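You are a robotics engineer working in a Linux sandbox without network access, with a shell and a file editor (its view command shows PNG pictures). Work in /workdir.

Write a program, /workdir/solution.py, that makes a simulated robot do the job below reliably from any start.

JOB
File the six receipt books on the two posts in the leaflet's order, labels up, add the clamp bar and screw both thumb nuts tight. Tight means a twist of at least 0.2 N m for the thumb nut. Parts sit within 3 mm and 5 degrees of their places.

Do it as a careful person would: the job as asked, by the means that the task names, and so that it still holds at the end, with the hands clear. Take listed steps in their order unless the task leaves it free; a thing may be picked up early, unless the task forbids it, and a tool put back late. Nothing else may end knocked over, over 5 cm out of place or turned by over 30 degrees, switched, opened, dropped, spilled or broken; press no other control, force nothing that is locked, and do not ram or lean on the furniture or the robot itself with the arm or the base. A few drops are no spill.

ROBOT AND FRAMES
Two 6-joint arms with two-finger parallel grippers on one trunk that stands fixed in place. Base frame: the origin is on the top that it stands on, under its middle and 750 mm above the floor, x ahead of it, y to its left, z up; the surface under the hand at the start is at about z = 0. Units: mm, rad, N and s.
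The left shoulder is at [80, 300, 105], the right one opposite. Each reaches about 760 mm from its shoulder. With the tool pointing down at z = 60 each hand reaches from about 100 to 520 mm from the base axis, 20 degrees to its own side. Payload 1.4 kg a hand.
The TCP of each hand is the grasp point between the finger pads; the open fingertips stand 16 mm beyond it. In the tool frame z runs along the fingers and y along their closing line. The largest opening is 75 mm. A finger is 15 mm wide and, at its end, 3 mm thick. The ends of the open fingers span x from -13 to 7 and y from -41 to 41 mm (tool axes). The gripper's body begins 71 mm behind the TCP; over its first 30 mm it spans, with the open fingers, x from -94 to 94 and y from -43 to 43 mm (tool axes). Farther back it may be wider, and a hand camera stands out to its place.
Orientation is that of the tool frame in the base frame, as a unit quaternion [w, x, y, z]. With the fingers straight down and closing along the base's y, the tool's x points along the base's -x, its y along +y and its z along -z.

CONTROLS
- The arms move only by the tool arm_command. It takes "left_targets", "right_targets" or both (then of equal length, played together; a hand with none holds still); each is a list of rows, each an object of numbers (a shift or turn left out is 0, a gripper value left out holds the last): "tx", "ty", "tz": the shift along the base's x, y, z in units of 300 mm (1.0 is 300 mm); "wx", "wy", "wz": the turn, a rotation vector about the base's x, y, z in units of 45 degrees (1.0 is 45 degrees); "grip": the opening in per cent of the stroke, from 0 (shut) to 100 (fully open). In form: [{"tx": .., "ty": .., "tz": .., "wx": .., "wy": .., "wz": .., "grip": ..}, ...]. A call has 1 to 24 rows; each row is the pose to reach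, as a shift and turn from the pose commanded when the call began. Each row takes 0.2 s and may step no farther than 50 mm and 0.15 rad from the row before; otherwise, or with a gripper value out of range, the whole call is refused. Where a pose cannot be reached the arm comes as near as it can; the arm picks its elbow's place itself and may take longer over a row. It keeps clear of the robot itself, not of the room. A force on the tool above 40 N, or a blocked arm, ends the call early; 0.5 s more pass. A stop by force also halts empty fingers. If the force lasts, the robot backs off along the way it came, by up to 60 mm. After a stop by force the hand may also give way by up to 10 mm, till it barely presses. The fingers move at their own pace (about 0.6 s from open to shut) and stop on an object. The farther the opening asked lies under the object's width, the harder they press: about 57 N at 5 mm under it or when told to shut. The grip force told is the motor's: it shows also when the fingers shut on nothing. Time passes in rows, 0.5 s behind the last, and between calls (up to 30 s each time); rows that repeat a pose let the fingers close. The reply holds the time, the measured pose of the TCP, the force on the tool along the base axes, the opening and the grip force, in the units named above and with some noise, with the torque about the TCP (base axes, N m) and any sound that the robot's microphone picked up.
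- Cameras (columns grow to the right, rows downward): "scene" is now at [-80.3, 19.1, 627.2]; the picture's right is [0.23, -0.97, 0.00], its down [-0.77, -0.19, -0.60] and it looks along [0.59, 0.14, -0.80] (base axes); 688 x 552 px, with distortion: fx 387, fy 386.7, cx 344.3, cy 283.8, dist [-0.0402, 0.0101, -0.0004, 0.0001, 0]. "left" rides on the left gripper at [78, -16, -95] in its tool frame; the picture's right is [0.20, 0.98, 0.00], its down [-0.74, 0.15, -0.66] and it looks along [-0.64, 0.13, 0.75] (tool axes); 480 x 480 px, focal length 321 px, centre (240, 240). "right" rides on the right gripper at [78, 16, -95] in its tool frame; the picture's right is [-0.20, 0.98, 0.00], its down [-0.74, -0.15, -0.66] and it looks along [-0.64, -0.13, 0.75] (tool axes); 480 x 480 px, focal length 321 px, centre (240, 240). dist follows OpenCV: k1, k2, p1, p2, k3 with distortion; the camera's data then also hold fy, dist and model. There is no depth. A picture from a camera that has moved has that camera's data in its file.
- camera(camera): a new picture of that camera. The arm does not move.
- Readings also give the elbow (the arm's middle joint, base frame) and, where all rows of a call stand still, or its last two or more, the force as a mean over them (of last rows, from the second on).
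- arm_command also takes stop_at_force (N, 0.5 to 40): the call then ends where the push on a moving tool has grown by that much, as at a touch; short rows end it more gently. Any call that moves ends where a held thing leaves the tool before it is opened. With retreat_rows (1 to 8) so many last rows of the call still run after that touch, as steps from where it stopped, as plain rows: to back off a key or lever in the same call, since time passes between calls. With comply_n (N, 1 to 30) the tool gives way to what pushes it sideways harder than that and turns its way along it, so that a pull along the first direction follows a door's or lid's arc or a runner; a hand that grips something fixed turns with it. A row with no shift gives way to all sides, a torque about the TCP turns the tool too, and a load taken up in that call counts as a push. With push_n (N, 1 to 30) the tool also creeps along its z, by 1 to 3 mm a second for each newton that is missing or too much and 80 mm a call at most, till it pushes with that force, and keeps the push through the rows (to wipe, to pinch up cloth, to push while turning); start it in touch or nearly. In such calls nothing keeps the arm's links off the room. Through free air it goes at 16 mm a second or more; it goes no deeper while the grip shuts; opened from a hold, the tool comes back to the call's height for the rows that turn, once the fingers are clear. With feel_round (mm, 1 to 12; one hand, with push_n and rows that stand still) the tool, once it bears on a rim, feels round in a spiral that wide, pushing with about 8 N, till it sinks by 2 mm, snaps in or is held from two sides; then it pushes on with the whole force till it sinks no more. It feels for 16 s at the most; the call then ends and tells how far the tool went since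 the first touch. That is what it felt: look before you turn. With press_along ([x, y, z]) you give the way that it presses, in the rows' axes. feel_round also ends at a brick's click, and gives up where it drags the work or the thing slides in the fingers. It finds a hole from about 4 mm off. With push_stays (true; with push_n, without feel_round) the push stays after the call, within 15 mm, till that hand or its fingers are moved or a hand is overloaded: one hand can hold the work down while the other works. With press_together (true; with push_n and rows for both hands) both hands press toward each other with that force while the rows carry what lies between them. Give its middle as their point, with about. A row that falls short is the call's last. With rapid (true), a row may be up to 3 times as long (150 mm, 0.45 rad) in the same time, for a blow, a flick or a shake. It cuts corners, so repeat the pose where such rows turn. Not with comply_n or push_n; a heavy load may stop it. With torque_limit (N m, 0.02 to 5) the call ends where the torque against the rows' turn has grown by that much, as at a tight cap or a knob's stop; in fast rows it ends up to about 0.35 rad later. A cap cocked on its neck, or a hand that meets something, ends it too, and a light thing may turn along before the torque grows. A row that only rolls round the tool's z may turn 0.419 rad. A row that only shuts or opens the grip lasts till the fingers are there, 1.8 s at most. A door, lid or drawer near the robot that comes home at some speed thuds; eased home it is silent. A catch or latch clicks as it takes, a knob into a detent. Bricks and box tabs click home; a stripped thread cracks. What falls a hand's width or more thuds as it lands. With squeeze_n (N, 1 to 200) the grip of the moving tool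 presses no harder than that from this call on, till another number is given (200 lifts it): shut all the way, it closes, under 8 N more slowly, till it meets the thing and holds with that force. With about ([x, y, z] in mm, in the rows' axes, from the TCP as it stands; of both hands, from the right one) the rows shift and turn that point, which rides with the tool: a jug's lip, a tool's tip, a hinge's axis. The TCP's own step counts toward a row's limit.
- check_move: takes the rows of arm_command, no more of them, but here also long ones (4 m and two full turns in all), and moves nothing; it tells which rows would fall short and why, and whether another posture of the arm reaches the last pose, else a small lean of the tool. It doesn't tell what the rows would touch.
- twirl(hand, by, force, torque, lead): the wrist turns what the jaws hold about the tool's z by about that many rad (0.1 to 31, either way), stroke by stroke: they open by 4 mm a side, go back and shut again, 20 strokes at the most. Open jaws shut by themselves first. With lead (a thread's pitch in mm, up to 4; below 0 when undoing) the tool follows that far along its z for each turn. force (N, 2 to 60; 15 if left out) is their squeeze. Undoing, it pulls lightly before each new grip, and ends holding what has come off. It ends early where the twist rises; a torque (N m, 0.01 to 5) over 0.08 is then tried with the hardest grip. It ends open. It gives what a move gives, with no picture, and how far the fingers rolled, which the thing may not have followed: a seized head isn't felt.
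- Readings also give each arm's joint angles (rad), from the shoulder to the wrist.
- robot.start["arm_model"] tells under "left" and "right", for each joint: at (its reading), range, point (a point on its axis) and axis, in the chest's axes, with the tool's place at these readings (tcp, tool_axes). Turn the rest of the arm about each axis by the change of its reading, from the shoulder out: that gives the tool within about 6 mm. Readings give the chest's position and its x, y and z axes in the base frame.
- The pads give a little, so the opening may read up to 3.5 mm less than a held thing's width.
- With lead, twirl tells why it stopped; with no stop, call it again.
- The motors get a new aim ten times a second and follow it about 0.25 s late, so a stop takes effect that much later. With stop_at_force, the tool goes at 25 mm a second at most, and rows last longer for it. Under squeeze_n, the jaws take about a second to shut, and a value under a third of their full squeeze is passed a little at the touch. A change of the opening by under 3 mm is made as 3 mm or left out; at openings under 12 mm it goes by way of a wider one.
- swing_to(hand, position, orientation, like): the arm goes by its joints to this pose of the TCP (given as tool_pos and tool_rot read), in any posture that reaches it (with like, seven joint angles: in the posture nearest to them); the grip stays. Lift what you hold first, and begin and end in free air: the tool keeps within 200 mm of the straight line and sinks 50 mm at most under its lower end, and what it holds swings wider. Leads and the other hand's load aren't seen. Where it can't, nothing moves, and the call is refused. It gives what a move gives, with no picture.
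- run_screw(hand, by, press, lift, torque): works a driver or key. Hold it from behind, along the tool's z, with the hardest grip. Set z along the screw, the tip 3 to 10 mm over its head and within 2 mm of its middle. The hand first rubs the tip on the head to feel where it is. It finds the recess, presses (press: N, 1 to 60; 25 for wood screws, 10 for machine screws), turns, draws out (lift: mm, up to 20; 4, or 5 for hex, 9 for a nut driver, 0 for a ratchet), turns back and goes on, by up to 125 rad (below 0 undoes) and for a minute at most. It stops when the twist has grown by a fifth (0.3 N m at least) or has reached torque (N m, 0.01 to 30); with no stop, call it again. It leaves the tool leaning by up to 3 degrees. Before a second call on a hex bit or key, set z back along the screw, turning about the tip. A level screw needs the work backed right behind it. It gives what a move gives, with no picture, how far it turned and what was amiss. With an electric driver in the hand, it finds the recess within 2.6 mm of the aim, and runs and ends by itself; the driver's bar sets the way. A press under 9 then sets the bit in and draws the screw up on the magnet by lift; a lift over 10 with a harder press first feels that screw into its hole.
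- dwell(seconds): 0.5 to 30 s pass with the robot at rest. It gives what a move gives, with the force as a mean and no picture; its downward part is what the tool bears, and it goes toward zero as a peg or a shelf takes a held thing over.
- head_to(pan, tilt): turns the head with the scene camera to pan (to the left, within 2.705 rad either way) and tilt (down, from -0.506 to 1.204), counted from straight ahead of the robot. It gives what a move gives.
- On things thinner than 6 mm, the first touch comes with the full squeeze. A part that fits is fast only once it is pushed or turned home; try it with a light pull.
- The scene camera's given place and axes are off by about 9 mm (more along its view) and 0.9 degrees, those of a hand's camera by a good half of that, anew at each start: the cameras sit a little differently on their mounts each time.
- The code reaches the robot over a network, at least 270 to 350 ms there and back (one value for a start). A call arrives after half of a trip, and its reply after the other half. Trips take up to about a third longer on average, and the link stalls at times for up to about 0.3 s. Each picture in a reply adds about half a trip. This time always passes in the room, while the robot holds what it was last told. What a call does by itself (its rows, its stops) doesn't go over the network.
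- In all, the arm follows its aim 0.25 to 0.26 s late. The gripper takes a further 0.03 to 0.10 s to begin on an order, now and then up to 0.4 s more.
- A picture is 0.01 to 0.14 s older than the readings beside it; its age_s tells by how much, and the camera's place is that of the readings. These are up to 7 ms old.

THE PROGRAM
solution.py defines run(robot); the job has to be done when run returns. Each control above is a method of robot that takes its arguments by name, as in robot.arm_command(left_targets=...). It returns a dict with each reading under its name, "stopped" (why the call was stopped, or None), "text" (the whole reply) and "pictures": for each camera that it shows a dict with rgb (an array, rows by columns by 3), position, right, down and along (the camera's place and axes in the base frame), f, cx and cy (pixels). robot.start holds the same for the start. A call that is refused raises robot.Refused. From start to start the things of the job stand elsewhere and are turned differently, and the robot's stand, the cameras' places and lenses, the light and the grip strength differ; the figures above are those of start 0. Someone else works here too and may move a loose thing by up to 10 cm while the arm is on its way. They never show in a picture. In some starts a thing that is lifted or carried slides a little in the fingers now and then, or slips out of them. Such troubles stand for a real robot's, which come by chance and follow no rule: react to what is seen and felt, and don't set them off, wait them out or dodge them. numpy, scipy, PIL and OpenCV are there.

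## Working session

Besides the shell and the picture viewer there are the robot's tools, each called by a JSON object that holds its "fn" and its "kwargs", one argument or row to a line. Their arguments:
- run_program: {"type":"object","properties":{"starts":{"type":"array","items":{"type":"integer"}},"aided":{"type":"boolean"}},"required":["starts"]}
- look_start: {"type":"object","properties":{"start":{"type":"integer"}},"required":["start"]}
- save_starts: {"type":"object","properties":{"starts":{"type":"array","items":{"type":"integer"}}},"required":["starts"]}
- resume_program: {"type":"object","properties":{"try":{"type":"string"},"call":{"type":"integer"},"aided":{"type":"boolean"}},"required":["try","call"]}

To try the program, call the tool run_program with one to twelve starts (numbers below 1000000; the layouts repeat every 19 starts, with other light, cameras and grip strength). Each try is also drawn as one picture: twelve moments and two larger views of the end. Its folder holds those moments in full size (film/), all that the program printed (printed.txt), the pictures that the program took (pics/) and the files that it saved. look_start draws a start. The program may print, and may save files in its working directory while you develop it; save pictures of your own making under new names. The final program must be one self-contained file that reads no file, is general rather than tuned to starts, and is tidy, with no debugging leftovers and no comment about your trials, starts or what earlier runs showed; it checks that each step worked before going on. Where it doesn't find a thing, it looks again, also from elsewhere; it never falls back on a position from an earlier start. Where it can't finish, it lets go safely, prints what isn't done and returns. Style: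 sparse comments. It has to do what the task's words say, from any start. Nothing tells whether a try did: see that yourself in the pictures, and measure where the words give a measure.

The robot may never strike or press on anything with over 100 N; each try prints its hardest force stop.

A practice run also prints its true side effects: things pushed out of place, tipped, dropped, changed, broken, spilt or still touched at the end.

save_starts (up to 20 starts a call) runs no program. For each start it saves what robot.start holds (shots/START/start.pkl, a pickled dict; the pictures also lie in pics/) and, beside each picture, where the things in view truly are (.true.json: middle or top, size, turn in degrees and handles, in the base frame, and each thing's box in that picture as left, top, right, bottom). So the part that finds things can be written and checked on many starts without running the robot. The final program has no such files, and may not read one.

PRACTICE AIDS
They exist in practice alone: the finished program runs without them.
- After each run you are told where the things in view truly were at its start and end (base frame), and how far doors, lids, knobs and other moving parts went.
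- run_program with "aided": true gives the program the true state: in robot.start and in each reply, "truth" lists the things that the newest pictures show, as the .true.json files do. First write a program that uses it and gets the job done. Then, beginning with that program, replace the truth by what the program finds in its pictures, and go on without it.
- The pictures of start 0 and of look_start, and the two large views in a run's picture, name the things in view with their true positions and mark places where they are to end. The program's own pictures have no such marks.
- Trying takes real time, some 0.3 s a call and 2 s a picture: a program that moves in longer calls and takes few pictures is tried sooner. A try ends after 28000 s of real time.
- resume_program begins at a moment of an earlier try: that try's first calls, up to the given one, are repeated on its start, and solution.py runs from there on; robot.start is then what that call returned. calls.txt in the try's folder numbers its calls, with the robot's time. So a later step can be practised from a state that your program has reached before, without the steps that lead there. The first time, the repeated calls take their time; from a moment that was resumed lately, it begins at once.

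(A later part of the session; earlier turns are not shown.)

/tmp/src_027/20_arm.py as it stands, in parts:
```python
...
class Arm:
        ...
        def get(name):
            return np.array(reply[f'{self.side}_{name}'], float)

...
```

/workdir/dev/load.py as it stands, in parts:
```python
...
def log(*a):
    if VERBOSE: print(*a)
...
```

View /workdir/runs/027_start250/film.png

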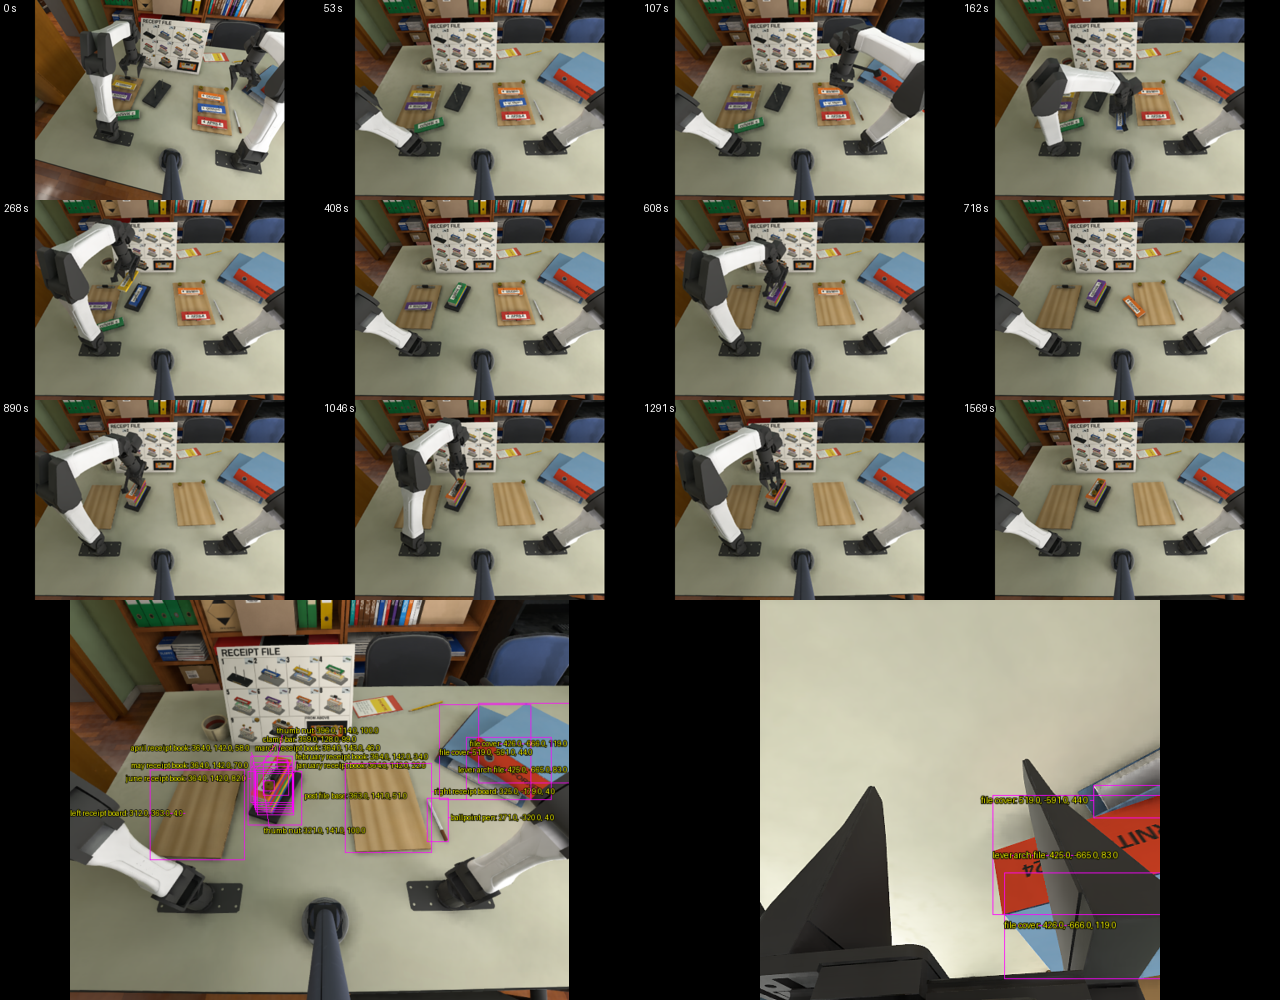

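```bash
cd /workdir; cat > /tmp/tz.py <<'E'
exec(open('/workdir/dev/load.py').read())
import sys
run=sys.argv[1];a=int(sys.argv[2])
st,L=pickle.load(open(glob.glob(f'/workdir/runs/{run}*/log.pkl')[0],'rb'))
prev=None
for i,(n,k,r) in enumerate(L):
    if i<a: continue
    T=[(t['name'][:5],np.round(t['centre']).astype(int).tolist(),t.get('yaw'),t.get('tilt'),t.get('foot_top_z')) for t in r.get('truth',[]) if any(x in t['name'] for x in ('nut','bar','june')) and 80<t['centre'][2]<125]
    if T and T!=prev: print(i+1,n[:6],T); prev=T
E
python3 /tmp/tz.py 027_start250 345 | cut -c1-280; sed -n '/CHECKPOINT 351/,/CHECKPOINT 404/p' runs/027_start250/debug.txt | cut -c1-200
```

```text
346 arm_co [('june ', [364, 142, 91], 160.0, 1, [84.0, 99.0])]
348 arm_co [('june ', [364, 142, 83], 160.0, 2, [76.0, 89.0])]
349 arm_co [('june ', [364, 143, 82], 160.0, 0, [76.0, 88.0])]
370 arm_co [('june ', [364, 143, 82], 160.0, 0, [76.0, 88.0]), ('clamp', [357, 127, 122], 160.0, 3, [110.0, 134.0])]
371 arm_co [('june ', [364, 143, 82], 160.0, 0, [76.0, 88.0]), ('clamp', [357, 126, 121], 160.0, 4, [108.0, 134.0])]
372 arm_co [('june ', [364, 143, 82], 160.0, 0, [76.0, 88.0]), ('clamp', [358, 126, 113], 160.0, 4, [102.0, 124.0])]
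373 arm_co [('june ', [364, 143, 82], 160.0, 0, [76.0, 88.0]), ('clamp', [358, 128, 107], 159.0, 4, [95.0, 119.0])]
374 arm_co [('june ', [364, 143, 82], 160.0, 0, [76.0, 88.0]), ('clamp', [359, 127, 101], 160.0, 4, [89.0, 113.0])]
376 arm_co [('june ', [364, 143, 82], 160.0, 0, [76.0, 88.0])]
379 arm_co [('june ', [364, 143, 82], 160.0, 0, [76.0, 88.0]), ('clamp', [366, 93, 122], 159.0, 4, [108.0, 137.0])]
381 arm_co [('june ', [364, 143, 82], 160.0, 0, [76.0, 88.0]), ('clamp', [363, 114, 117], 160.0, 10, [98.0, 136.0])]
382 arm_co [('june ', [364, 143, 82], 160.0, 0, [76.0, 88.0]), ('clamp', [363, 114, 117], 160.0, 10, [98.0, 135.0])]
383 arm_co [('june ', [364, 143, 82], 160.0, 0, [76.0, 88.0]), ('clamp', [362, 115, 117], 160.0, 10, [98.0, 136.0])]
384 arm_co [('june ', [364, 143, 82], 160.0, 0, [76.0, 88.0]), ('clamp', [360, 115, 109], 160.0, 10, [90.0, 128.0])]
385 arm_co [('june ', [364, 143, 82], 160.0, 0, [76.0, 88.0]), ('clamp', [359, 116, 108], 160.0, 11, [89.0, 128.0])]
386 arm_co [('june ', [364, 143, 82], 160.0, 0, [76.0, 88.0]), ('clamp', [359, 117, 109], 161.0, 13, [88.0, 129.0])]
387 arm_co [('june ', [364, 143, 82], 160.0, 0, [76.0, 88.0]), ('clamp', [360, 117, 109], 161.0, 13, [88.0, 130.0])]
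388 arm_co [('june ', [364, 143, 82], 159.0, 0, [76.0, 88.0]), ('clamp', [360, 118, 109], 162.0, 13, [88.0, 130.0])]
389 arm_co [('june ', [365, 144, 82], 159.0, 1, [76.0, 89.0]), ('clamp', [360, 119, 113], 161.0, 16, [89.0, 137.0])]
391 arm_co [('june ', [364, 142, 82], 160.0, 0, [76.0, 88.0])]
394 arm_co [('june ', [364, 142, 82], 160.0, 0, [76.0, 88.0]), ('clamp', [382, 145, 120], 160.0, 3, [109.0, 130.0])]
396 arm_co [('june ', [364, 142, 82], 160.0, 0, [76.0, 88.0]), ('clamp', [360, 128, 119], 160.0, 3, [108.0, 129.0])]
397 arm_co [('june ', [364, 142, 82], 160.0, 0, [76.0, 88.0]), ('clamp', [359, 128, 118], 160.0, 3, [107.0, 128.0])]
398 arm_co [('june ', [364, 142, 82], 160.0, 0, [76.0, 88.0]), ('clamp', [359, 128, 103], 159.0, 3, [92.0, 114.0])]
399 arm_co [('june ', [364, 142, 82], 160.0, 0, [76.0, 88.0]), ('clamp', [359, 128, 99], 160.0, 3, [88.0, 110.0])]
401 arm_co [('june ', [364, 142, 82], 160.0, 0, [76.0, 88.0]), ('clamp', [359, 128, 99], 159.0, 2, [88.0, 110.0])]
402 arm_co [('june ', [364, 142, 82], 160.0, 0, [76.0, 88.0]), ('clamp', [359, 127, 99], 159.0, 0, [89.0, 109.0])]
426 arm_co [('june ', [364, 142, 82], 160.0, 0, [76.0, 88.0]), ('clamp', [359, 127, 99], 159.0, 0, [89.0, 109.0]), ('thumb', [398, 107, 122], 153.0, 1, [114.0, 129.0])]
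428 arm_co [('june ', [364, 142, 82], 160.0, 0, [76.0, 88.0]), ('clamp', [359, 127, 99], 159.0, 0, [89.0, 109.0]), ('thumb', [395, 113, 117], 153.0, 0, [109.0, 124.0])]
429 arm_co [('june ', [364, 142, 82], 160.0, 0, [76.0, 88.0]), ('clamp', [359, 127, 99], 159.0, 0, [89.0, 109.0]), ('thumb', [397, 114, 119], 153.0, 0, [111.0, 127.0])]
430 arm_co [('june ', [364, 142, 82], 160.0, 0, [76.0, 88.0]), ('clamp', [359, 127, 99], 159.0, 0, [89.0, 109.0]), ('thumb', [396, 114, 119], 153.0, 1, [112.0, 127.0])]
431 arm_co [('june ', [364, 142, 82], 160.0, 0, [76.0, 88.0]), ('clamp', [359, 127, 99], 159.0, 0, [89.0, 109.0]), ('thumb', [395, 114, 105], 153.0, 1, [98.0, 113.0])]
433 arm_co [('june ', [364, 142, 82], 160.0, 0, [76.0, 88.0]), ('clamp', [359, 127, 99], 159.0, 0, [89.0, 109.0]), ('thumb', [395, 114, 104], 109.0, 0, [96.0, 111.0])]
442 arm_co [('june ', [364, 142, 82], 160.0, 0, [76.0, 88.0]), ('clamp', [359, 127, 99], 159.0, 0, [89.0, 109.0]), ('thumb', [396, 114, 104], 109.0, 0, [96.0, 111.0])]
443 arm_co [('june ', [364, 142, 82], 160.0, 0, [76.0, 88.0]), ('clamp', [359, 127, 99], 159.0, 0, [89.0, 109.0]), ('thumb', [395, 114, 103], -31.0, 0, [96.0, 111.0])]
449 arm_co [('june ', [364, 142, 82], 160.0, 0, [76.0, 88.0]), ('clamp', [359, 127, 99], 159.0, 0, [89.0, 109.0]), ('thumb', [396, 114, 103], -31.0, 0, [96.0, 111.0])]
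450 arm_co [('june ', [364, 142, 82], 160.0, 0, [76.0, 88.0]), ('clamp', [359, 127, 99], 159.0, 0, [89.0, 109.0]), ('thumb', [396, 114, 103], -180.0, 0, [96.0, 111.0])]
453 arm_co [('june ', [364, 142, 82], 160.0, 0, [76.0, 88.0]), ('clamp', [359, 127, 99], 159.0, 0, [89.0, 109.0]), ('thumb', [396, 114, 103], 180.0, 0, [96.0, 111.0])]
454 arm_co [('june ', [364, 142, 82], 160.0, 0, [76.0, 88.0]), ('clamp', [359, 127, 99], 159.0, 0, [89.0, 109.0]), ('thumb', [396, 114, 103], 30.0, 0, [95.0, 110.0])]
458 arm_co [('june ', [364, 142, 82], 160.0, 0, [76.0, 88.0]), ('clamp', [359, 127, 99], 159.0, 0, [89.0, 109.0]), ('thumb', [396, 114, 102], -118.0, 0, [95.0, 110.0])]
462 arm_co [('june ', [364, 142, 82], 160.0, 0, [76.0, 88.0]), ('clamp', [359, 127, 99], 159.0, 0, [89.0, 109.0]), ('thumb', [396, 114, 102], 94.0, 0, [95.0, 110.0])]
466 arm_co [('june ', [364, 142, 82], 160.0, 0, [76.0, 88.0]), ('clamp', [359, 127, 99], 159.0, 0, [89.0, 109.0]), ('thumb', [396, 114, 102], -56.0, 0, [94.0, 109.0])]
469 arm_co [('june ', [364, 142, 82], 160.0, 0, [76.0, 88.0]), ('clamp', [359, 127, 99], 159.0, 0, [89.0, 109.0]), ('thumb', [396, 114, 102], -57.0, 0, [94.0, 109.0])]
470 arm_co [('june ', [364, 142, 82], 160.0, 0, [76.0, 88.0]), ('clamp', [359, 127, 99], 159.0, 0, [89.0, 109.0]), ('thumb', [396, 114, 101], 153.0, 0, [94.0, 109.0])]
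474 arm_co [('june ', [364, 142, 82], 160.0, 0, [76.0, 88.0]), ('clamp', [359, 127, 99], 159.0, 0, [89.0, 109.0]), ('thumb', [396, 114, 101], 154.0, 0, [94.0, 109.0])]
475 arm_co [('june ', [364, 142, 82], 160.0, 0, [76.0, 88.0]), ('clamp', [359, 127, 99], 159.0, 0, [89.0, 109.0]), ('thumb', [396, 114, 101], 6.0, 0, [94.0, 109.0])]
479 arm_co [('june ', [364, 142, 82], 160.0, 0, [76.0, 88.0]), ('clamp', [359, 127, 99], 159.0, 0, [89.0, 109.0]), ('thumb', [396, 114, 101], -144.0, 0, [93.0, 108.0])]
483 arm_co [('june ', [364, 142, 82], 160.0, 0, [76.0, 88.0]), ('clamp', [359, 127, 99], 159.0, 0, [89.0, 109.0]), ('thumb', [396, 114, 101], -147.0, 0, [93.0, 108.0])]
484 arm_co [('june ', [364, 142, 82], 160.0, 0, [76.0, 88.0]), ('clamp', [359, 127, 99], 159.0, 0, [89.0, 109.0]), ('thumb', [396, 114, 100], 64.0, 0, [93.0, 108.0])]
485 arm_co [('june ', [364, 142, 82], 160.0, 0, [76.0, 88.0]), ('clamp', [359, 127, 99], 159.0, 0, [89.0, 109.0]), ('thumb', [396, 114, 100], 65.0, 0, [93.0, 108.0])]
487 arm_co [('june ', [364, 142, 82], 160.0, 0, [76.0, 88.0]), ('clamp', [359, 127, 99], 159.0, 0, [89.0, 109.0]), ('thumb', [396, 114, 100], 66.0, 0, [93.0, 108.0])]
488 arm_co [('june ', [364, 142, 82], 160.0, 0, [76.0, 88.0]), ('clamp', [359, 128, 99], 159.0, 0, [89.0, 109.0]), ('thumb', [396, 114, 100], -74.0, 0, [93.0, 108.0])]
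492 arm_co [('june ', [364, 142, 82], 160.0, 0, [76.0, 88.0]), ('clamp', [359, 128, 99], 159.0, 0, [89.0, 109.0]), ('thumb', [396, 114, 100], -97.0, 0, [93.0, 108.0])]
495 arm_co [('june ', [364, 142, 82], 160.0, 0, [76.0, 88.0]), ('clamp', [359, 128, 99], 159.0, 0, [89.0, 109.0]), ('thumb', [396, 114, 100], -98.0, 0, [93.0, 108.0])]
496 arm_co [('june ', [364, 142, 82], 159.0, 0, [76.0, 88.0]), ('clamp', [359, 128, 99], 159.0, 0, [89.0, 109.0]), ('thumb', [396, 114, 100], -110.0, 0, [93.0, 108.0])]
522 arm_co [('june ', [364, 142, 82], 159.0, 0, [76.0, 88.0]), ('clamp', [359, 128, 99], 159.0, 0, [89.0, 109.0]), ('thumb', [396, 114, 100], -110.0, 0, [93.0, 108.0]), ('thumb', [311, 146, 114], -41.0, 1, [106.0, 122.0])]
524 arm_co [('june ', [364, 142, 82], 159.0, 0, [76.0, 88.0]), ('clamp', [359, 128, 99], 159.0, 0, [89.0, 109.0]), ('thumb', [396, 114, 100], -110.0, 0, [93.0, 108.0]), ('thumb', [319, 141, 115], -42.0, 1, [108.0, 123.0])]
525 arm_co [('june ', [364, 142, 82], 159.0, 0, [76.0, 88.0]), ('clamp', [359, 128, 99], 159.0, 0, [89.0, 109.0]), ('thumb', [396, 114, 100], -110.0, 0, [93.0, 108.0]), ('thumb', [319, 141, 110], -42.0, 1, [103.0, 118.0])]
526 arm_co [('june ', [364, 142, 82], 159.0, 0, [76.0, 88.0]), ('clamp', [359, 128, 99], 159.0, 0, [89.0, 109.0]), ('thumb', [396, 114, 100], -110.0, 0, [93.0, 108.0]), ('thumb', [320, 141, 106], -42.0, 1, [98.0, 114.0])]
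528 arm_co [('june ', [364, 142, 82], 159.0, 0, [76.0, 88.0]), ('clamp', [359, 128, 99], 159.0, 0, [89.0, 109.0]), ('thumb', [396, 114, 100], -110.0, 0, [93.0, 108.0]), ('thumb', [320, 141, 105], -87.0, 2, [97.0, 113.0])]
529 arm_co [('june ', [364, 142, 82], 159.0, 0, [76.0, 88.0]), ('clamp', [359, 128, 99], 159.0, 0, [89.0, 109.0]), ('thumb', [396, 114, 100], -110.0, 0, [93.0, 108.0]), ('thumb', [321, 142, 104], -87.0, 0, [96.0, 111.0])]
540 arm_co [('june ', [364, 142, 82], 159.0, 0, [76.0, 88.0]), ('clamp', [359, 128, 99], 159.0, 0, [89.0, 109.0]), ('thumb', [396, 114, 100], -110.0, 0, [93.0, 108.0]), ('thumb', [321, 142, 104], 123.0, 0, [96.0, 111.0])]
543 arm_co [('june ', [364, 142, 82], 159.0, 0, [76.0, 88.0]), ('clamp', [359, 128, 99], 159.0, 0, [89.0, 109.0]), ('thumb', [396, 114, 100], -110.0, 0, [93.0, 108.0]), ('thumb', [321, 141, 104], 123.0, 0, [96.0, 111.0])]
544 arm_co [('june ', [364, 142, 82], 159.0, 0, [76.0, 88.0]), ('clamp', [359, 128, 99], 159.0, 0, [89.0, 109.0]), ('thumb', [396, 114, 100], -110.0, 0, [93.0, 108.0]), ('thumb', [321, 141, 103], -27.0, 0, [96.0, 111.0])]
545 arm_co [('june ', [364, 142, 82], 159.0, 0, [76.0, 88.0]), ('clamp', [359, 128, 99], 159.0, 0, [89.0, 109.0]), ('thumb', [396, 114, 100], -110.0, 0, [93.0, 108.0]), ('thumb', [321, 142, 103], -27.0, 0, [96.0, 111.0])]
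547 arm_co [('june ', [364, 142, 82], 159.0, 0, [76.0, 88.0]), ('clamp', [359, 128, 99], 159.0, 0, [89.0, 109.0]), ('thumb', [396, 114, 100], -110.0, 0, [93.0, 108.0]), ('thumb', [321, 141, 103], -27.0, 0, [96.0, 111.0])]
548 arm_co [('june ', [364, 142, 82], 159.0, 0, [76.0, 88.0]), ('clamp', [359, 128, 99], 159.0, 0, [89.0, 109.0]), ('thumb', [396, 114, 100], -110.0, 0, [93.0, 108.0]), ('thumb', [321, 141, 103], -174.0, 0, [95.0, 110.0])]
555 arm_co [('june ', [364, 142, 82], 159.0, 0, [76.0, 88.0]), ('clamp', [359, 128, 99], 159.0, 0, [89.0, 109.0]), ('thumb', [396, 114, 100], -110.0, 0, [93.0, 108.0]), ('thumb', [321, 141, 103], -175.0, 0, [95.0, 110.0])]
556 arm_co [('june ', [364, 142, 82], 159.0, 0, [76.0, 88.0]), ('clamp', [359, 128, 99], 159.0, 0, [89.0, 109.0]), ('thumb', [396, 114, 100], -110.0, 0, [93.0, 108.0]), ('thumb', [321, 141, 103], 36.0, 0, [95.0, 110.0])]
560 arm_co [('june ', [364, 142, 82], 159.0, 0, [76.0, 88.0]), ('clamp', [359, 128, 99], 159.0, 0, [89.0, 109.0]), ('thumb', [396, 114, 100], -110.0, 0, [93.0, 108.0]), ('thumb', [321, 141, 103], 34.0, 0, [95.0, 110.0])]
561 arm_co [('june ', [364, 142, 82], 159.0, 0, [76.0, 88.0]), ('clamp', [359, 128, 99], 159.0, 0, [89.0, 109.0]), ('thumb', [396, 114, 100], -110.0, 0, [93.0, 108.0]), ('thumb', [321, 141, 102], -117.0, 0, [95.0, 110.0])]
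565 arm_co [('june ', [364, 142, 82], 159.0, 0, [76.0, 88.0]), ('clamp', [359, 128, 99], 159.0, 0, [89.0, 109.0]), ('thumb', [396, 114, 100], -110.0, 0, [93.0, 108.0]), ('thumb', [321, 141, 102], -116.0, 0, [95.0, 110.0])]
566 arm_co [('june ', [364, 142, 82], 159.0, 0, [76.0, 88.0]), ('clamp', [359, 128, 99], 159.0, 0, [89.0, 109.0]), ('thumb', [396, 114, 100], -110.0, 0, [93.0, 108.0]), ('thumb', [321, 141, 102], 96.0, 0, [94.0, 109.0])]
571 arm_co [('june ', [364, 142, 82], 159.0, 0, [76.0, 88.0]), ('clamp', [359, 128, 99], 159.0, 0, [89.0, 109.0]), ('thumb', [396, 114, 100], -110.0, 0, [93.0, 108.0]), ('thumb', [321, 141, 102], -54.0, 0, [94.0, 109.0])]
574 arm_co [('june ', [364, 142, 82], 159.0, 0, [76.0, 88.0]), ('clamp', [359, 128, 99], 159.0, 0, [89.0, 109.0]), ('thumb', [396, 114, 100], -110.0, 0, [93.0, 108.0]), ('thumb', [321, 141, 102], -55.0, 0, [94.0, 109.0])]
575 arm_co [('june ', [364, 142, 82], 159.0, 0, [76.0, 88.0]), ('clamp', [359, 128, 99], 159.0, 0, [89.0, 109.0]), ('thumb', [396, 114, 100], -110.0, 0, [93.0, 108.0]), ('thumb', [321, 141, 101], 154.0, 0, [94.0, 109.0])]
580 arm_co [('june ', [364, 142, 82], 159.0, 0, [76.0, 88.0]), ('clamp', [359, 128, 99], 159.0, 0, [89.0, 109.0]), ('thumb', [395, 114, 100], -110.0, 0, [93.0, 108.0]), ('thumb', [321, 141, 101], 7.0, 0, [93.0, 108.0])]
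584 arm_co [('june ', [364, 142, 82], 159.0, 0, [76.0, 88.0]), ('clamp', [359, 128, 99], 159.0, 0, [89.0, 109.0]), ('thumb', [395, 114, 100], -110.0, 0, [93.0, 108.0]), ('thumb', [321, 141, 101], 6.0, 0, [93.0, 108.0])]
585 arm_co [('june ', [364, 142, 82], 159.0, 0, [76.0, 88.0]), ('clamp', [359, 128, 99], 159.0, 0, [89.0, 109.0]), ('thumb', [395, 114, 100], -110.0, 0, [93.0, 108.0]), ('thumb', [321, 141, 101], -143.0, 0, [93.0, 108.0])]
588 arm_co [('june ', [364, 142, 82], 159.0, 0, [76.0, 88.0]), ('clamp', [359, 128, 99], 159.0, 0, [89.0, 109.0]), ('thumb', [395, 114, 100], -110.0, 0, [93.0, 108.0]), ('thumb', [321, 141, 101], -145.0, 0, [93.0, 108.0])]
589 arm_co [('june ', [364, 142, 82], 159.0, 0, [76.0, 88.0]), ('clamp', [359, 128, 99], 159.0, 0, [89.0, 109.0]), ('thumb', [395, 114, 100], -110.0, 0, [93.0, 108.0]), ('thumb', [321, 141, 100], 64.0, 0, [93.0, 108.0])]
596 arm_co [('june ', [364, 142, 82], 159.0, 0, [76.0, 88.0]), ('clamp', [359, 128, 99], 159.0, 0, [89.0, 109.0]), ('thumb', [395, 114, 100], -110.0, 0, [93.0, 108.0]), ('thumb', [321, 141, 100], 27.0, 0, [93.0, 108.0])]
600 arm_co [('june ', [364, 142, 82], 159.0, 0, [76.0, 88.0]), ('clamp', [359, 128, 99], 159.0, 0, [89.0, 109.0]), ('thumb', [395, 114, 100], -110.0, 0, [93.0, 108.0]), ('thumb', [321, 141, 100], 28.0, 0, [93.0, 108.0])]
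601 arm_co [('june ', [364, 142, 82], 159.0, 0, [76.0, 88.0]), ('clamp', [359, 128, 99], 159.0, 0, [89.0, 109.0]), ('thumb', [395, 114, 100], -110.0, 0, [93.0, 108.0]), ('thumb', [321, 141, 100], 23.0, 0, [93.0, 108.0])]
618 arm_co [('june ', [364, 142, 82], 159.0, 0, [76.0, 88.0]), ('clamp', [359, 128, 99], 159.0, 0, [89.0, 109.0]), ('thumb', [396, 114, 100], -110.0, 0, [93.0, 108.0]), ('thumb', [321, 141, 100], 23.0, 0, [93.0, 108.0])]
633 arm_co [('june ', [364, 142, 82], 160.0, 0, [76.0, 88.0]), ('clamp', [359, 128, 99], 159.0, 0, [89.0, 109.0]), ('thumb', [396, 114, 100], -110.0, 0, [93.0, 108.0]), ('thumb', [321, 141, 100], 23.0, 0, [93.0, 108.0])]
 351  790.1 CHECKPOINT 351 June book
 355  799.6    examine clamp bar [441.26 362.5   14.  ] 
        0.85 (437.6,360.1,8.5) yaw 88.2 up [-3.01  0.24] 
        0.81 (437.4,360.0,8.6) yaw 88.3 up [-1.67  0.24] 
        0.81 (437.4,360.1,8.6) yaw 88.3 up [-1.66  0.22] 
        0.81 (437.4,360.0,8.6) yaw 88.3 up [-1.65  0.24]
 355  799.6 clamp bar (437.6,360.1,8.5) yaw 88.2 up [-3.01  0.24] left 1.2 [-2.78  0.   25.09] [ 0.17  0.   -0.98] direct
 357  810.9    refit clamp bar 0.79 154 [-1.7  3.8 -0.5  0.5  3.2  0.3]
 359  812.8    refit clamp bar 0.88 154 [-0.6  1.8 -3.   1.  -2.8 -0.3]
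 363  823.1    at grasp [ 0.3  0.2  0.8  0.  -0.1 -0.5]
 364  824.5    opening 12.5 31.9
 366  826.1    hold 0.79 83 [ 7.4  0.6 -2.4 -3.2  0.   0.3] 12.5 31.5 0.0
 366  826.1    shift [  5.47 -29.5    0.  ]
 369  836.8    hold 0.72 85 [-0.2  0.1  0.1 -0.  -0.6  0.1] 12.5 32.3 0.0
 369  836.8    base 0.87 249 [-0.3 -2.7  1.3 -0.6  0.6 -0.1]
 369  836.8    posts 0.9 30 [-0.5 -0.1  0.3 -0.  -0.   0.2]
 372  848.3       peck [0. 0.] [ 0.4  -0.69] [-4.35 -2.85] [-0.6 -0.9 -0. ] [-1.   0.7  1.5]
 373  853.8       peck [2.  0.5] [0.43 1.63] [-9.37 -9.36] [-0.2  0.1 -0.2] [-1.3  0.6 -1.7]
 375  855.3    hold 0.74 76 [ 3.1 -1.5 -6.3  4.3  3.  -1. ] 12.5 31.7 0.0
 375  855.3       sunk [-2.7  -0.44 -7.78] [ -2.81  -0.62 -11.87]
 377  857.8    hold 0.65 77 [ 0.1  1.1  2.3 -3.   2.1  0.4] 12.5 31.5 0.0
 377  857.8    shift [  5.54 -29.48   0.  ]
 380  864.0    hold 0.69 73 [ 2.9  0.7 -3.9 -2.6  3.3  0.4] 12.5 31.4 0.0
 380  864.0    base 0.86 246 [ 1.5  1.2  0.7 -0.3  0.2 -0.3]
 380  864.0    posts 0.97 30 [-0.2 -0.1  0.2 -0.  -0.   0.2]
 384  878.9       peck [-0.5  0.5] [-3.25 -4.91] [-3.22 -2.27] [-1.6 -0.2 -0.2] [-1.2 -5.4  2.9]
 385  884.3       peck [1.5 0.5] [-4.28 -3.7 ] [-2.94 -2.96] [-2.1  0.8 -0.6] [-0.6 -4.8  3.9]
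 386  889.8       peck [1.5 0.5] [-4.19 -2.6 ] [-1.92 -2.83] [-2.6  1.6 -0.1] [-2.3 -6.3  2.8]
 387  895.2       peck [1.5 0.5] [-3.91 -2.45] [-1.48 -2.92] [-2.9  2.1 -0.2] [-4.2 -5.6  1.6]
 388  900.7       peck [1.5 0.5] [-3.23 -1.81] [-1.05 -2.99] [-3.5  2.7 -0.3] [-3.6 -7.   2.6]
 390  902.4    hold 0.78 86 [ -7.2  -1.1   8.    3.2 -16.1  -0.3] 12.6 32.9 0.0
 392  904.8    hold 0.75 86 [-0.5  0.2 -0.  -0.3 -2.7  0.5] 12.5 32.5 0.0
 392  904.8    shift [22.77 19.53  0.  ]
 395  911.1    hold 0.84 87 [ 0.3  0.  -0.4 -0.2  0.5  0.2] 12.5 31.6 0.0
 395  911.1    base 0.8 211 [-0.3  1.1  2.1  0.2  0.1 -0.3]
 395  911.1    posts 0.83 30 [-0.2  0.4  0.3 -0.  -0.   0.3]
 398  922.2       peck [0.  0.5] [-0.56  0.24] [-9.82 -9.85] [-0.1  0.1 -0.4] [ 1.3  0.  -1. ]
 400  923.6    hold 0.72 87 [-0.8  0.3  1.3  0.1 -1.1 -0.5] 12.5 32.0 0.0
 400  923.6       sunk [  0.04  -0.03 -17.34] [  0.02   0.42 -15.55]
 401  925.7    down [ 0.1 -0.3 -1.  -0.1  0.5 -0.1] [-8.7  4.7 -3. ]
 404  927.9    seated 0.81 [ 0.1 -0.2 -1.5 -0.6  0.6 -0.3]
 404  927.9 CHECKPOINT 404 clamp bar
```

```bash
cd /workdir; for d in runs/027_*; do echo == $d; grep -E "nut seen|stroke 1|screw " $d/debug.txt | tail -32 | awk '{ if ($3=="screw") printf "\n  %s %s:", $4, $5; else if ($3=="nut") {gsub(/\[/," "); printf " z%s", $8} else printf " t%s", $5 }'; echo; done
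```

```text
== runs/027_start247

  first thumb: z4.7 t36.0 t2.4 z-0.1
  second thumb: z5.2 t29.0 t14.8 z0.2
  first thumb: z-0.3 t0.9 t-0.7 z-0.4
  second thumb: z0.5 t21.2 t22.9 z0.4
== runs/027_start249

  first thumb: z5. t52.8 t11.2 t13.0 z0.4
  second thumb: z5.2 t62.7 t18.8 t20.6 z0.7
  first thumb: z0.4 t52.3 t7.0 t7.1 z0.3
  second thumb: z0.5 t25.9 t35.0 z0.5
== runs/027_start250

  first thumb: z4.7 z4. t9.5 t7.2 z0.8
  second thumb: z4.6 z3.9 z1.4 t8.7 t8.9 z1.2
  first thumb: z0.7 t7.8 t7.6 z1.
  second thumb: z1.2 t9.4 t9.4 z1.1
== runs/027_start251

  first thumb: z5. t9.5 t11.8 z0.8
  second thumb: z5.4 t36.3 t1.3 z1.6
  first thumb: z0.8 t64.2 t34.3 t0.2 z0.9
  second thumb: z1.2 t6.2 t7.0 z1.3
== runs/027_start253

  first thumb: z4.5 t63.5 t8.3 t9.7 z-0.3
  second thumb: z4.6
  second thumb: z2.4 t39.7 t30.9 z-0.2
  first thumb: z-0.3 t52.9 t10.5 t11.5 z-0.1
  second thumb: z-0.1 t1.9 t1.8 z-0.2
== runs/027_start254

  first thumb: z4.3 t59.0 t16.6 t18.9 z-0.4
  second thumb: z4.5 z4.4 t40.8 t7.9 z0.
  first thumb: z-0. t59.2 t13.8 t14.1 z0.
  second thumb: z-0.1 t14.1 t13.3 z0.1
== runs/027_start256

  first thumb: z5.4 t60.3 t17.8 t19.7 z0.1
  second thumb: z5.2 t47.9 t4.6 t2.8 z0.5
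  first thumb: z0.3 t63.1 t18.2 t18.5 z0.2
  second thumb: z0.5 t3.7 t5.0 z0.5
== runs/027_start258

  first thumb: z5.4 t27.8 t21.6 z1.1
  second thumb: z5.9 t29.2 t10.7 z1.1
  first thumb: z1.3 t21.7 t1.9 z1.3
  second thumb: z1.1 t14.9 t16.2 z1.1
== runs/027_start262

  first thumb: z3.9 t63.4 t21.1 t33.7 z-0.1
  second thumb: z5. t50.8 t1.2 t0.7 z0.7
  first thumb: z-0.9 t18.6 t6.6 z-0.1
  second thumb: z0.7 t3.7 t3.8 z0.6
== runs/027_start263

  first thumb: z4.4 t24.0 t29.4 z-0.1
  second thumb: z4.4 t35.4 t14.7 z-0.2
  first thumb: z-0.3 t23.3 t22.5 z-0.4
  second thumb: z-0.5 t7.0 t9.1 z-0.2
== runs/027_start264

  first thumb: z3.7 t62.1 t18.5 t20.3 z-0.4
  second thumb: z4.6 t30.7 t3.2 z0.1
  first thumb: z0.1 t51.9 t6.5 t6.7 z0.1
  second thumb: z-0.1 t3.1 t1.8 z-0.3
== runs/027_start265

  first thumb: z4.2 t48.2 t3.0 t20.0 z-0.2
  second thumb: z4.9 t31.5 t2.5 z-0.2
  first thumb: z-0. t18.2 t18.4 z-0.1
  second thumb: z-0.2 t6.8 t9.0 z-0.1
```

```bash
cd /workdir; cat > /tmp/scan.py <<'E'
import glob,pickle,sys
for f in sorted(glob.glob('/workdir/runs/0*/log.pkl')):
    if int(f.split('/')[-2][:3])<int(sys.argv[1]): continue
    try: st,L=pickle.load(open(f,'rb'))
    except Exception as e: continue
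    seq=[];last={}
    for i,(n,k,r) in enumerate(L):
        for t in r.get('truth',[]):
            if t['name']=='clamp bar' and t['tilt']<1 and 95<t['centre'][2]<102:
                v=tuple(t['foot_top_z'])
                if not seq or seq[-1][1]!=v: seq.append((i+1,v))
    if seq: print(f.split('/')[-2],seq[:6])
E
python3 /tmp/scan.py 18; df -h /workdir | tail -1; du -sh runs
```

```text
018_start28 [(1, (88.0, 108.0))]
019_start28 [(1, (88.0, 108.0))]
020_start28 [(1, (88.0, 108.0)), (72, (87.0, 108.0))]
021_start28 [(1, (88.0, 108.0)), (11, (87.0, 108.0))]
022_start121 [(288, (88.0, 108.0)), (384, (87.0, 108.0))]
022_start131 [(363, (88.0, 108.0)), (469, (87.0, 108.0))]
024_start28 [(1, (88.0, 108.0))]
025_start190 [(275, (88.0, 108.0)), (353, (87.0, 108.0)), (441, (87.0, 107.0))]
025_start191 [(260, (88.0, 108.0)), (352, (87.0, 108.0)), (481, (87.0, 107.0))]
025_start192 [(287, (88.0, 108.0)), (387, (87.0, 108.0)), (483, (87.0, 107.0))]
025_start193 [(310, (88.0, 108.0))]
025_start194 [(273, (88.0, 108.0)), (373, (87.0, 108.0)), (454, (87.0, 107.0))]
025_start196 [(228, (88.0, 109.0)), (229, (88.0, 108.0)), (306, (87.0, 108.0))]
025_start197 [(279, (88.0, 109.0)), (306, (88.0, 108.0)), (364, (87.0, 108.0)), (463, (87.0, 107.0))]
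025_start199 [(245, (88.0, 108.0))]
025_start205 [(261, (88.0, 108.0)), (354, (87.0, 108.0))]
025_start207 [(273, (88.0, 108.0)), (362, (87.0, 108.0)), (470, (87.0, 107.0))]
027_start247 [(298, (88.0, 108.0)), (411, (87.0, 108.0)), (523, (87.0, 107.0))]
027_start249 [(295, (88.0, 108.0)), (444, (87.0, 108.0)), (562, (87.0, 107.0))]
027_start250 [(402, (89.0, 109.0))]
027_start251 [(281, (88.0, 108.0)), (417, (87.0, 108.0)), (529, (87.0, 107.0))]
027_start253 [(226, (88.0, 108.0)), (359, (87.0, 108.0)), (553, (87.0, 107.0))]
027_start254 [(262, (88.0, 108.0)), (391, (87.0, 108.0)), (525, (87.0, 107.0))]
027_start256 [(239, (88.0, 108.0)), (340, (87.0, 108.0)), (489, (87.0, 107.0))]
027_start258 [(280, (88.0, 108.0)), (400, (87.0, 108.0)), (520, (87.0, 107.0))]
027_start262 [(378, (88.0, 108.0)), (509, (87.0, 108.0)), (658, (87.0, 107.0))]
027_start263 [(299, (88.0, 108.0)), (401, (87.0, 108.0)), (531, (87.0, 107.0))]
027_start264 [(334, (88.0, 108.0)), (444, (87.0, 108.0)), (587, (87.0, 107.0))]
027_start265 [(294, (88.0, 108.0)), (425, (87.0, 108.0)), (573, (87.0, 107.0))]
/dev/vda        252G  7.9G   74G  10% /
4.7G	runs
```

```bash
cd /workdir; cat src/40_parts.py
```

```text
# Sizes in mm. Each part's frame has its origin in its underside, x along its length and z up.
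POST_X, POST_Y, POST_RADIUS, POST_TOP = 40.0, 14.0, 2.2, 103.0
BOARD, PLATE, BOOK, BAR = 8.0, 16.0, 12.0, 4.0
STACK = PLATE + 6 * BOOK
STEEPEST = rad([50, 38, 0])
NUT_OPENING, NUT_TRAVEL, THREAD_PITCH, HARDEST = 36.0, 4.3, 0.8, 200.0


def resting(rolls, yaws, middle):
    """Poses about the origin, a list for each of the rolls: (angle about the part's x, height of its middle)."""
    return [[flat(0, 0, z, rad(yaw)) @ turn(X * rad(roll)) @ pose(-Z * middle) for yaw in yaws] for roll, z in rolls]


def fingertips_at(P, yaw, pitch):
    return downward(P, yaw, pitch) @ pose(-Z * FINGER_TIP[2])


class Grasp:
    """A tool pose in the part's frame.

    fits tells whether the part can be filed from it, squared how the closing fingers turn the part."""

    def __init__(self, tool, width, cost, fits=True, squared=np.eye(4)):
        self.tool, self.held = squared @ tool, inv(tool)
        self.width, self.cost, self.fits = width, cost, fits


class Part:
    POLISH, LEVEL, LOOK, SQUEEZE = (30, 30, 6, 6, 6, 10), 4, (240, 0), 40.0

    @property
    def kind(self):
        return self.name

    @property
    def middle(self):
        return self.boxes[0].mean(0)

    def corners(self):
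        return np.vstack([corners(*box) for box in self.boxes])

    def cloud(self):
        """Points about 10 mm apart that fill the part."""
        grids = [np.meshgrid(*[np.linspace(a, b, int((b - a) / 12) + 2) for a, b in box.T]) for box in self.boxes]
        return np.vstack([np.reshape(grid, (3, -1)).T for grid in grids])

    def grasp_frame(self, T):
        return levelled(T, self.middle) if tilt_of(T) < rad(self.LEVEL) else T

    def bottom(self, T):
        return apply(T, self.corners())[:, 2].min()

    def settled(self, T):
        """The upright pose that the part is meant to fall into when it is set down at T."""
        upright = levelled(T, self.middle)
        return raised(upright, self.bottom(T) - upright[2, 3])


class Book(Part):
    AREA, STEP, SPAN, SURE, UPRIGHT = 4000, 3.0, 24, 0.55, rad(25)
    HOLES, PLAY = [[-POST_X, POST_Y, 0], [POST_X, POST_Y, 0]], 1.8
    LYING = resting([(0, BOARD)], range(0, 360, 10), 0)

    def __init__(self, index, month, tint):
        self.name, self.tint, self.tab = f'{month} book', tint, -60.0 + 24 * index
        self.seats = [pose([0, 0, PLATE + BOOK * index])]
        self.boxes = np.array([[[-75, -24, 0], [75, 24, BOOK]], [[self.tab - 11, -29, 8], [self.tab + 11, -24, BOOK]]])
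        x, y0, y1, z = 55.5, -19.1, 5.1, BOOK
        front = line([-75, -24, z], [75, -24, z], Y)
        self.face = np.vstack([
            line([-x, y0, z], [x, y0, z], -Y), line([-x, y1, z], [x, y1, z], Y),
            line([-x, y0, z], [-x, y1, z], -X, 2), line([x, y0, z], [x, y1, z], X, 2),
            ring([-POST_X, POST_Y, z], 3.2, True), ring([POST_X, POST_Y, z], 3.2, True),
            line([-75, -24, z], [-75, 24, z], X), line([75, -24, z], [75, 24, z], -X),
            front[abs(front[:, 0] - self.tab) > 18]])

    def colour(self, view):
        return view.tinted(*self.tint)

    def outline(self, eye):
        if eye[1] < 24:
            return np.vstack([self.face, line([-75, 24, BOOK], [75, 24, BOOK], -Y)])
        ends = [line([x, 24, 0], [x, 24, BOOK], -np.sign(x) * X) for x in (-75, 75) if unit(eye - Y * 24)[1] > 0.3]
        return np.vstack([self.face, line([-75, 24, 0], [75, 24, 0], -Y), *ends])

    def grasps(self, T):
        return [Grasp(fingertips_at([x, 0, 3 + abs(pitch) / 15], yaw, rad(pitch)), 48, abs(x) / 15 + abs(pitch) / 8,
                      abs(x) < 45)
                for x in (0, -16, 16, -28, 28, -40, 40, -55, 55) if abs(x - self.tab) > 27
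                for yaw in (0, np.pi) for pitch in (0, 10, -10, 20, -20, 30)]


class Posts:
    """What shows of the posts, in the base's frame."""

    def __init__(self, base):
        self.base, self.colour = base, base.colour

    def outline(self, eye):
        edges = []
        for x in (-POST_X, POST_X):
            foot, top = np.array([[x, POST_Y, PLATE + 4], [x, POST_Y, POST_TOP - POST_RADIUS]])
            side = unit(np.cross(Z, eye - top))
            up = unit(np.cross(eye - top, side))
            edges += [rod_side(foot, top, POST_RADIUS, eye, s * side, 2, False) for s in (-1, 1)]
            for a in rad([-50, -25, 0, 25, 50]):
                out = up * np.cos(a) + side * np.sin(a)
                edges.append([np.r_[top + POST_RADIUS * out, np.cross(out, unit(eye - top)), -out, 0]])
        return self.base.uncovered(np.vstack(edges), eye)


class Base(Part):
    """The base with all that has been filed on it."""

    name = 'base'
    STEP, SPAN, SURE, LOOK = 3.0, 57, 0.55, (280, 0)
    LYING = resting([(0, 0)], range(0, 360, 10), 0)
    seats = [np.eye(4)]

    def __init__(self):
        self.filed, self.posts = [], Posts(self)
        self.frame = np.array([[[-94.8, -44.7, 2], [94.8, 44.7, PLATE]]] + [
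            [[x - 2.5, POST_Y - 2.5, PLATE], [x + 2.5, POST_Y + 2.5, POST_TOP]] for x in (-POST_X, POST_X)])

    @property
    def boxes(self):
        return np.vstack([self.frame] + [part.boxes + part.seats[0][:3, 3] for part in self.filed])

    @property
    def books(self):
        return self.filed[:len(BOOKS)]

    @property
    def top(self):
        """The height of what a part would come to lie on."""
        return PLATE + BOOK * len(self.books)

    @property
    def AREA(self):
        return Book.AREA if self.filed else 14000

    def colour(self, view):
        return self.books[-1].colour(view) if self.filed else view.dark()

    def uncovered(self, E, eye, first=0, margin=1.5):
        """The samples that the filed parts, from the first on, leave in sight."""
        for part in self.filed[first:]:
            for lo, hi in part.boxes + part.seats[0][:3, 3]:
                E = E[~behind(E[:, :3], eye, lo - margin, hi + margin)]
        return E

    def outline(self, eye):
        edges = [self.uncovered(box_outline(*self.frame[0], 2, eye, 4, not self.filed), eye), self.posts.outline(eye)]
        for i, part in enumerate(self.filed[:len(BOOKS) + 1]):
            at = part.seats[0][:3, 3]
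            E = part.outline(eye - at) + np.r_[at, np.zeros(7)]
            E[:, 9] *= part is self.books[-1]
            edges.append(self.uncovered(E, eye, i + 1, 1))
        return np.vstack(edges)


class Bar(Part):
    name = 'clamp bar'
    AREA, STEP, SPAN, SURE, UPRIGHT = 600, 1.5, 12, 0.5, rad(25)
    HOLES, PLAY = [[-POST_X, 0, 0], [POST_X, 0, 0]], 1.4
    POLISH, LOOK = (30, 30, 2, 4, 4, 10), (180, 0)
    LYING = resting([(0, 10), (0, 17), (180, 10)], range(0, 180, 6), 10) + resting([(99, 8)], range(0, 360, 6), 10)
    boxes = np.array([[[-17.3, -5.8, BAR], [17.3, 5.8, 20]], [[-60, -9, 0], [60, 9, BAR]]])
    seats = [flat(0, POST_Y, STACK, yaw) for yaw in (0, np.pi)]

    def colour(self, view):
        return view.dark()

    def outline(self, eye):
        """Faces seen at a slant mirror the desk and hardly show."""
        handle, plate = self.boxes
        if abs(unit(eye)[2]) > 0.3:
            (x, y, _), z = plate[1], BAR * (eye[2] > 0)
            steel = [ring([end, 0, z], 2.95, True, 12, False) for end in (-POST_X, POST_X)]
            for s in (-1, 1):
                steel += [line([-x, s * y, z], [x, s * y, z], -s * Y, 4, False),
                          line([s * x, -y, z], [s * x, y, z], -s * X, 3, False)]
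        else:
            steel = [box_outline(*plate, 0.2, eye, 4, False, 0.4)]
        steel, black = np.vstack(steel), box_outline(*handle, 0.1, eye, 2, 2, 0.4)
        return np.vstack([steel[~behind(steel[:, :3], eye, *handle)],
                          black[~behind(black[:, :3], eye, plate[0], plate[1] - Z)]])

    def grasp_frame(self, T):
        """A bar that leans a little is squared up by the closing fingers."""
        roll = np.arctan2(T[2, 1], T[2, 2])
        if abs(roll) > rad(45):
            return T
        return T @ pose(self.middle) @ turn(-X * roll) @ pose(Z * 7 * abs(roll) - self.middle)

    def grasps(self, T):
        if tilt_of(T) < rad(45):
            return [Grasp(fingertips_at([0, 0, 8.5 + abs(pitch) / 12], yaw, rad(pitch)), 12, abs(pitch) / 8)
                    for yaw in (0, np.pi) for pitch in (0, 10, -10, 20, -20, 30)]
        if tilt_of(T) > rad(145):
            return [Grasp(turn(X * np.pi) @ fingertips_at([0, 0, -9], yaw, rad(pitch)), 18, abs(pitch) / 8, False)
                    for yaw in (0, np.pi) for pitch in (0, 15, -15)]
        up = np.sign(T[2, 1])
        plate, low_edge = pose(Z * BAR / 2) @ turn(-X * up * np.pi / 2), pose(-Y * up * 9)
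        return [Grasp(plate @ fingertips_at([x, 0, 0], yaw, rad(pitch)), BAR, abs(x) / 15 + abs(pitch) / 8 + lean / 15,
                      False, low_edge @ turn(-X * up * rad(lean)) @ inv(low_edge))
                for x in (-32, 32, -45, 45) for yaw in (0, np.pi) for pitch in (0, 15, -15) for lean in (0, 9, 18, 27)]


class Nut(Part):
    kind = 'thumb nut'
    AREA, STEP, SPAN, SURE, UPRIGHT = 500, 1.5, 12, 0.5, rad(60)
    HOLES, PLAY = [[0, 0, 0]], 1.1
    POLISH, LEVEL, LOOK, SQUEEZE = (30, 30, 2, 2, 2, 2), 5, (160, 20), HARDEST
    LYING = (resting([(0, 7.5), (0, 15.5), (180, 7.5)], [0], 7.5)
             + resting([(20, 9), (48, 11), (90, 12.5), (130, 11)], range(0, 360, 30), 7.5))
    RADIUS, HEIGHT, COLLAR, NECK = 12.6, 15.0, 4.85, 7.0
    boxes = np.array([[[-11.5, -11.5, COLLAR], [11.5, 11.5, HEIGHT]], [[-5, -5, 0], [5, 5, COLLAR]]])

    def __init__(self, name, x):
        self.name = f'{name} thumb nut'
        self.seats = [pose([x, POST_Y, STACK + BAR])]

    def colour(self, view):
        return view.tinted(44, 20, 0.6)

    def outline(self, eye):
        def drum(low, high, radius):
            edges = []
            for z, facing in ((high, eye[2] > high), (low, eye[2] < low)):
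                E = ring([0, 0, z], radius, False, int(2.6 * radius))
                wall = ((E[:, :3] - eye) * E[:, 6:9]).sum(1) > 0
                E[:, 9] = wall != facing
                edges.append(E[wall | facing])
            if norm(eye[:2]) > 2 * radius:
                edges += [rod_side(Z * low, Z * high, radius, eye, s * np.cross(Z, eye), 2) for s in (-1, 1)]
            return np.vstack(edges)

        def hidden(E, z, radius):
            share = (z - E[:, 2:3]) / (eye[2] - E[:, 2:3] + 1e-9)
            return (share[:, 0] > 0) & (norm((E[:, :3] + (eye - E[:, :3]) * share)[:, :2], axis=1) < radius + 0.4)

        head, collar = drum(self.COLLAR, self.HEIGHT, self.RADIUS), drum(0, self.COLLAR, self.NECK)
        collar[:, 9] = 0
        if eye[2] < self.COLLAR:
            head = head[~hidden(head, 0, self.NECK)]
        else:
            collar = collar[~hidden(collar, self.COLLAR, self.RADIUS) & (collar[:, 2] < self.COLLAR)]
        hole = ring([0, 0, self.HEIGHT if eye[2] > 0 else 0], 2.5, True, 20, -1)
        return np.vstack([head, collar, hole[:20 * (abs(unit(eye - Z * 7.5)[2]) > 0.2)]])

    def grasp_frame(self, T):
        """A tipped nut's x is turned toward where it leans."""
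        if tilt_of(T) < rad(self.LEVEL):
            return levelled(T, self.middle)
        return T @ turn(Z * np.arctan2(-T[2, 1], -T[2, 0]))

    def grasp(self, yaw, pitch):
        return Grasp(fingertips_at([0, 0, 6.5 + abs(pitch) / 20], rad(yaw), rad(pitch)), 25, abs(pitch) / 12)

    def grasps(self, T):
        if tilt_of(T) < rad(self.LEVEL):
            return [self.grasp(yaw, pitch) for yaw in range(0, 360, 20) for pitch in (0, 10, 20, 30, 36, -10)]
        T, grasps = self.grasp_frame(T), []
        ways = [np.arctan2(T[1, 2], T[0, 2])] if tilt_of(T) < rad(165) else rad(np.arange(0, 360, 30))
        for way, lean, side in itertools.product(ways, rad(np.arange(-18, 39, 7)), (-1, 1)):
            tool = fingertips_at(apply(T, self.middle), way + (side > 0) * np.pi, side * lean) @ pose(Z * 5)
            lowest = apply(tool, corners([-6, 0, 16], [7, 0, 16]))[:, 2].min() - max(0, self.bottom(T))
            if tilt_of(T) - lean < rad(150):
                grasps.append(Grasp(inv(T) @ raised(tool, max(0, 3 - lowest)), 25, abs(tilt_of(T) - lean) * 4, False))
        return grasps


def levelled(T, point):
    """The pose stood upright about a point of the part."""
    upright = turn(unit(np.cross(T[:3, 2], Z)) * tilt_of(T)) @ pose(R=T[:3, :3])
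    return pose(apply(T, point)) @ upright @ pose(-point)


BOOKS = [Book(i, month, tint) for i, (month, tint) in enumerate([
    ('January', (219, 22, 0.35)), ('February', (47, 10, 0.57)), ('March', (139, 30, 0.3)),
    ('April', (3, 11, 0.45)), ('May', (268, 24, 0.22)), ('June', (24, 9, 0.6))])]
```

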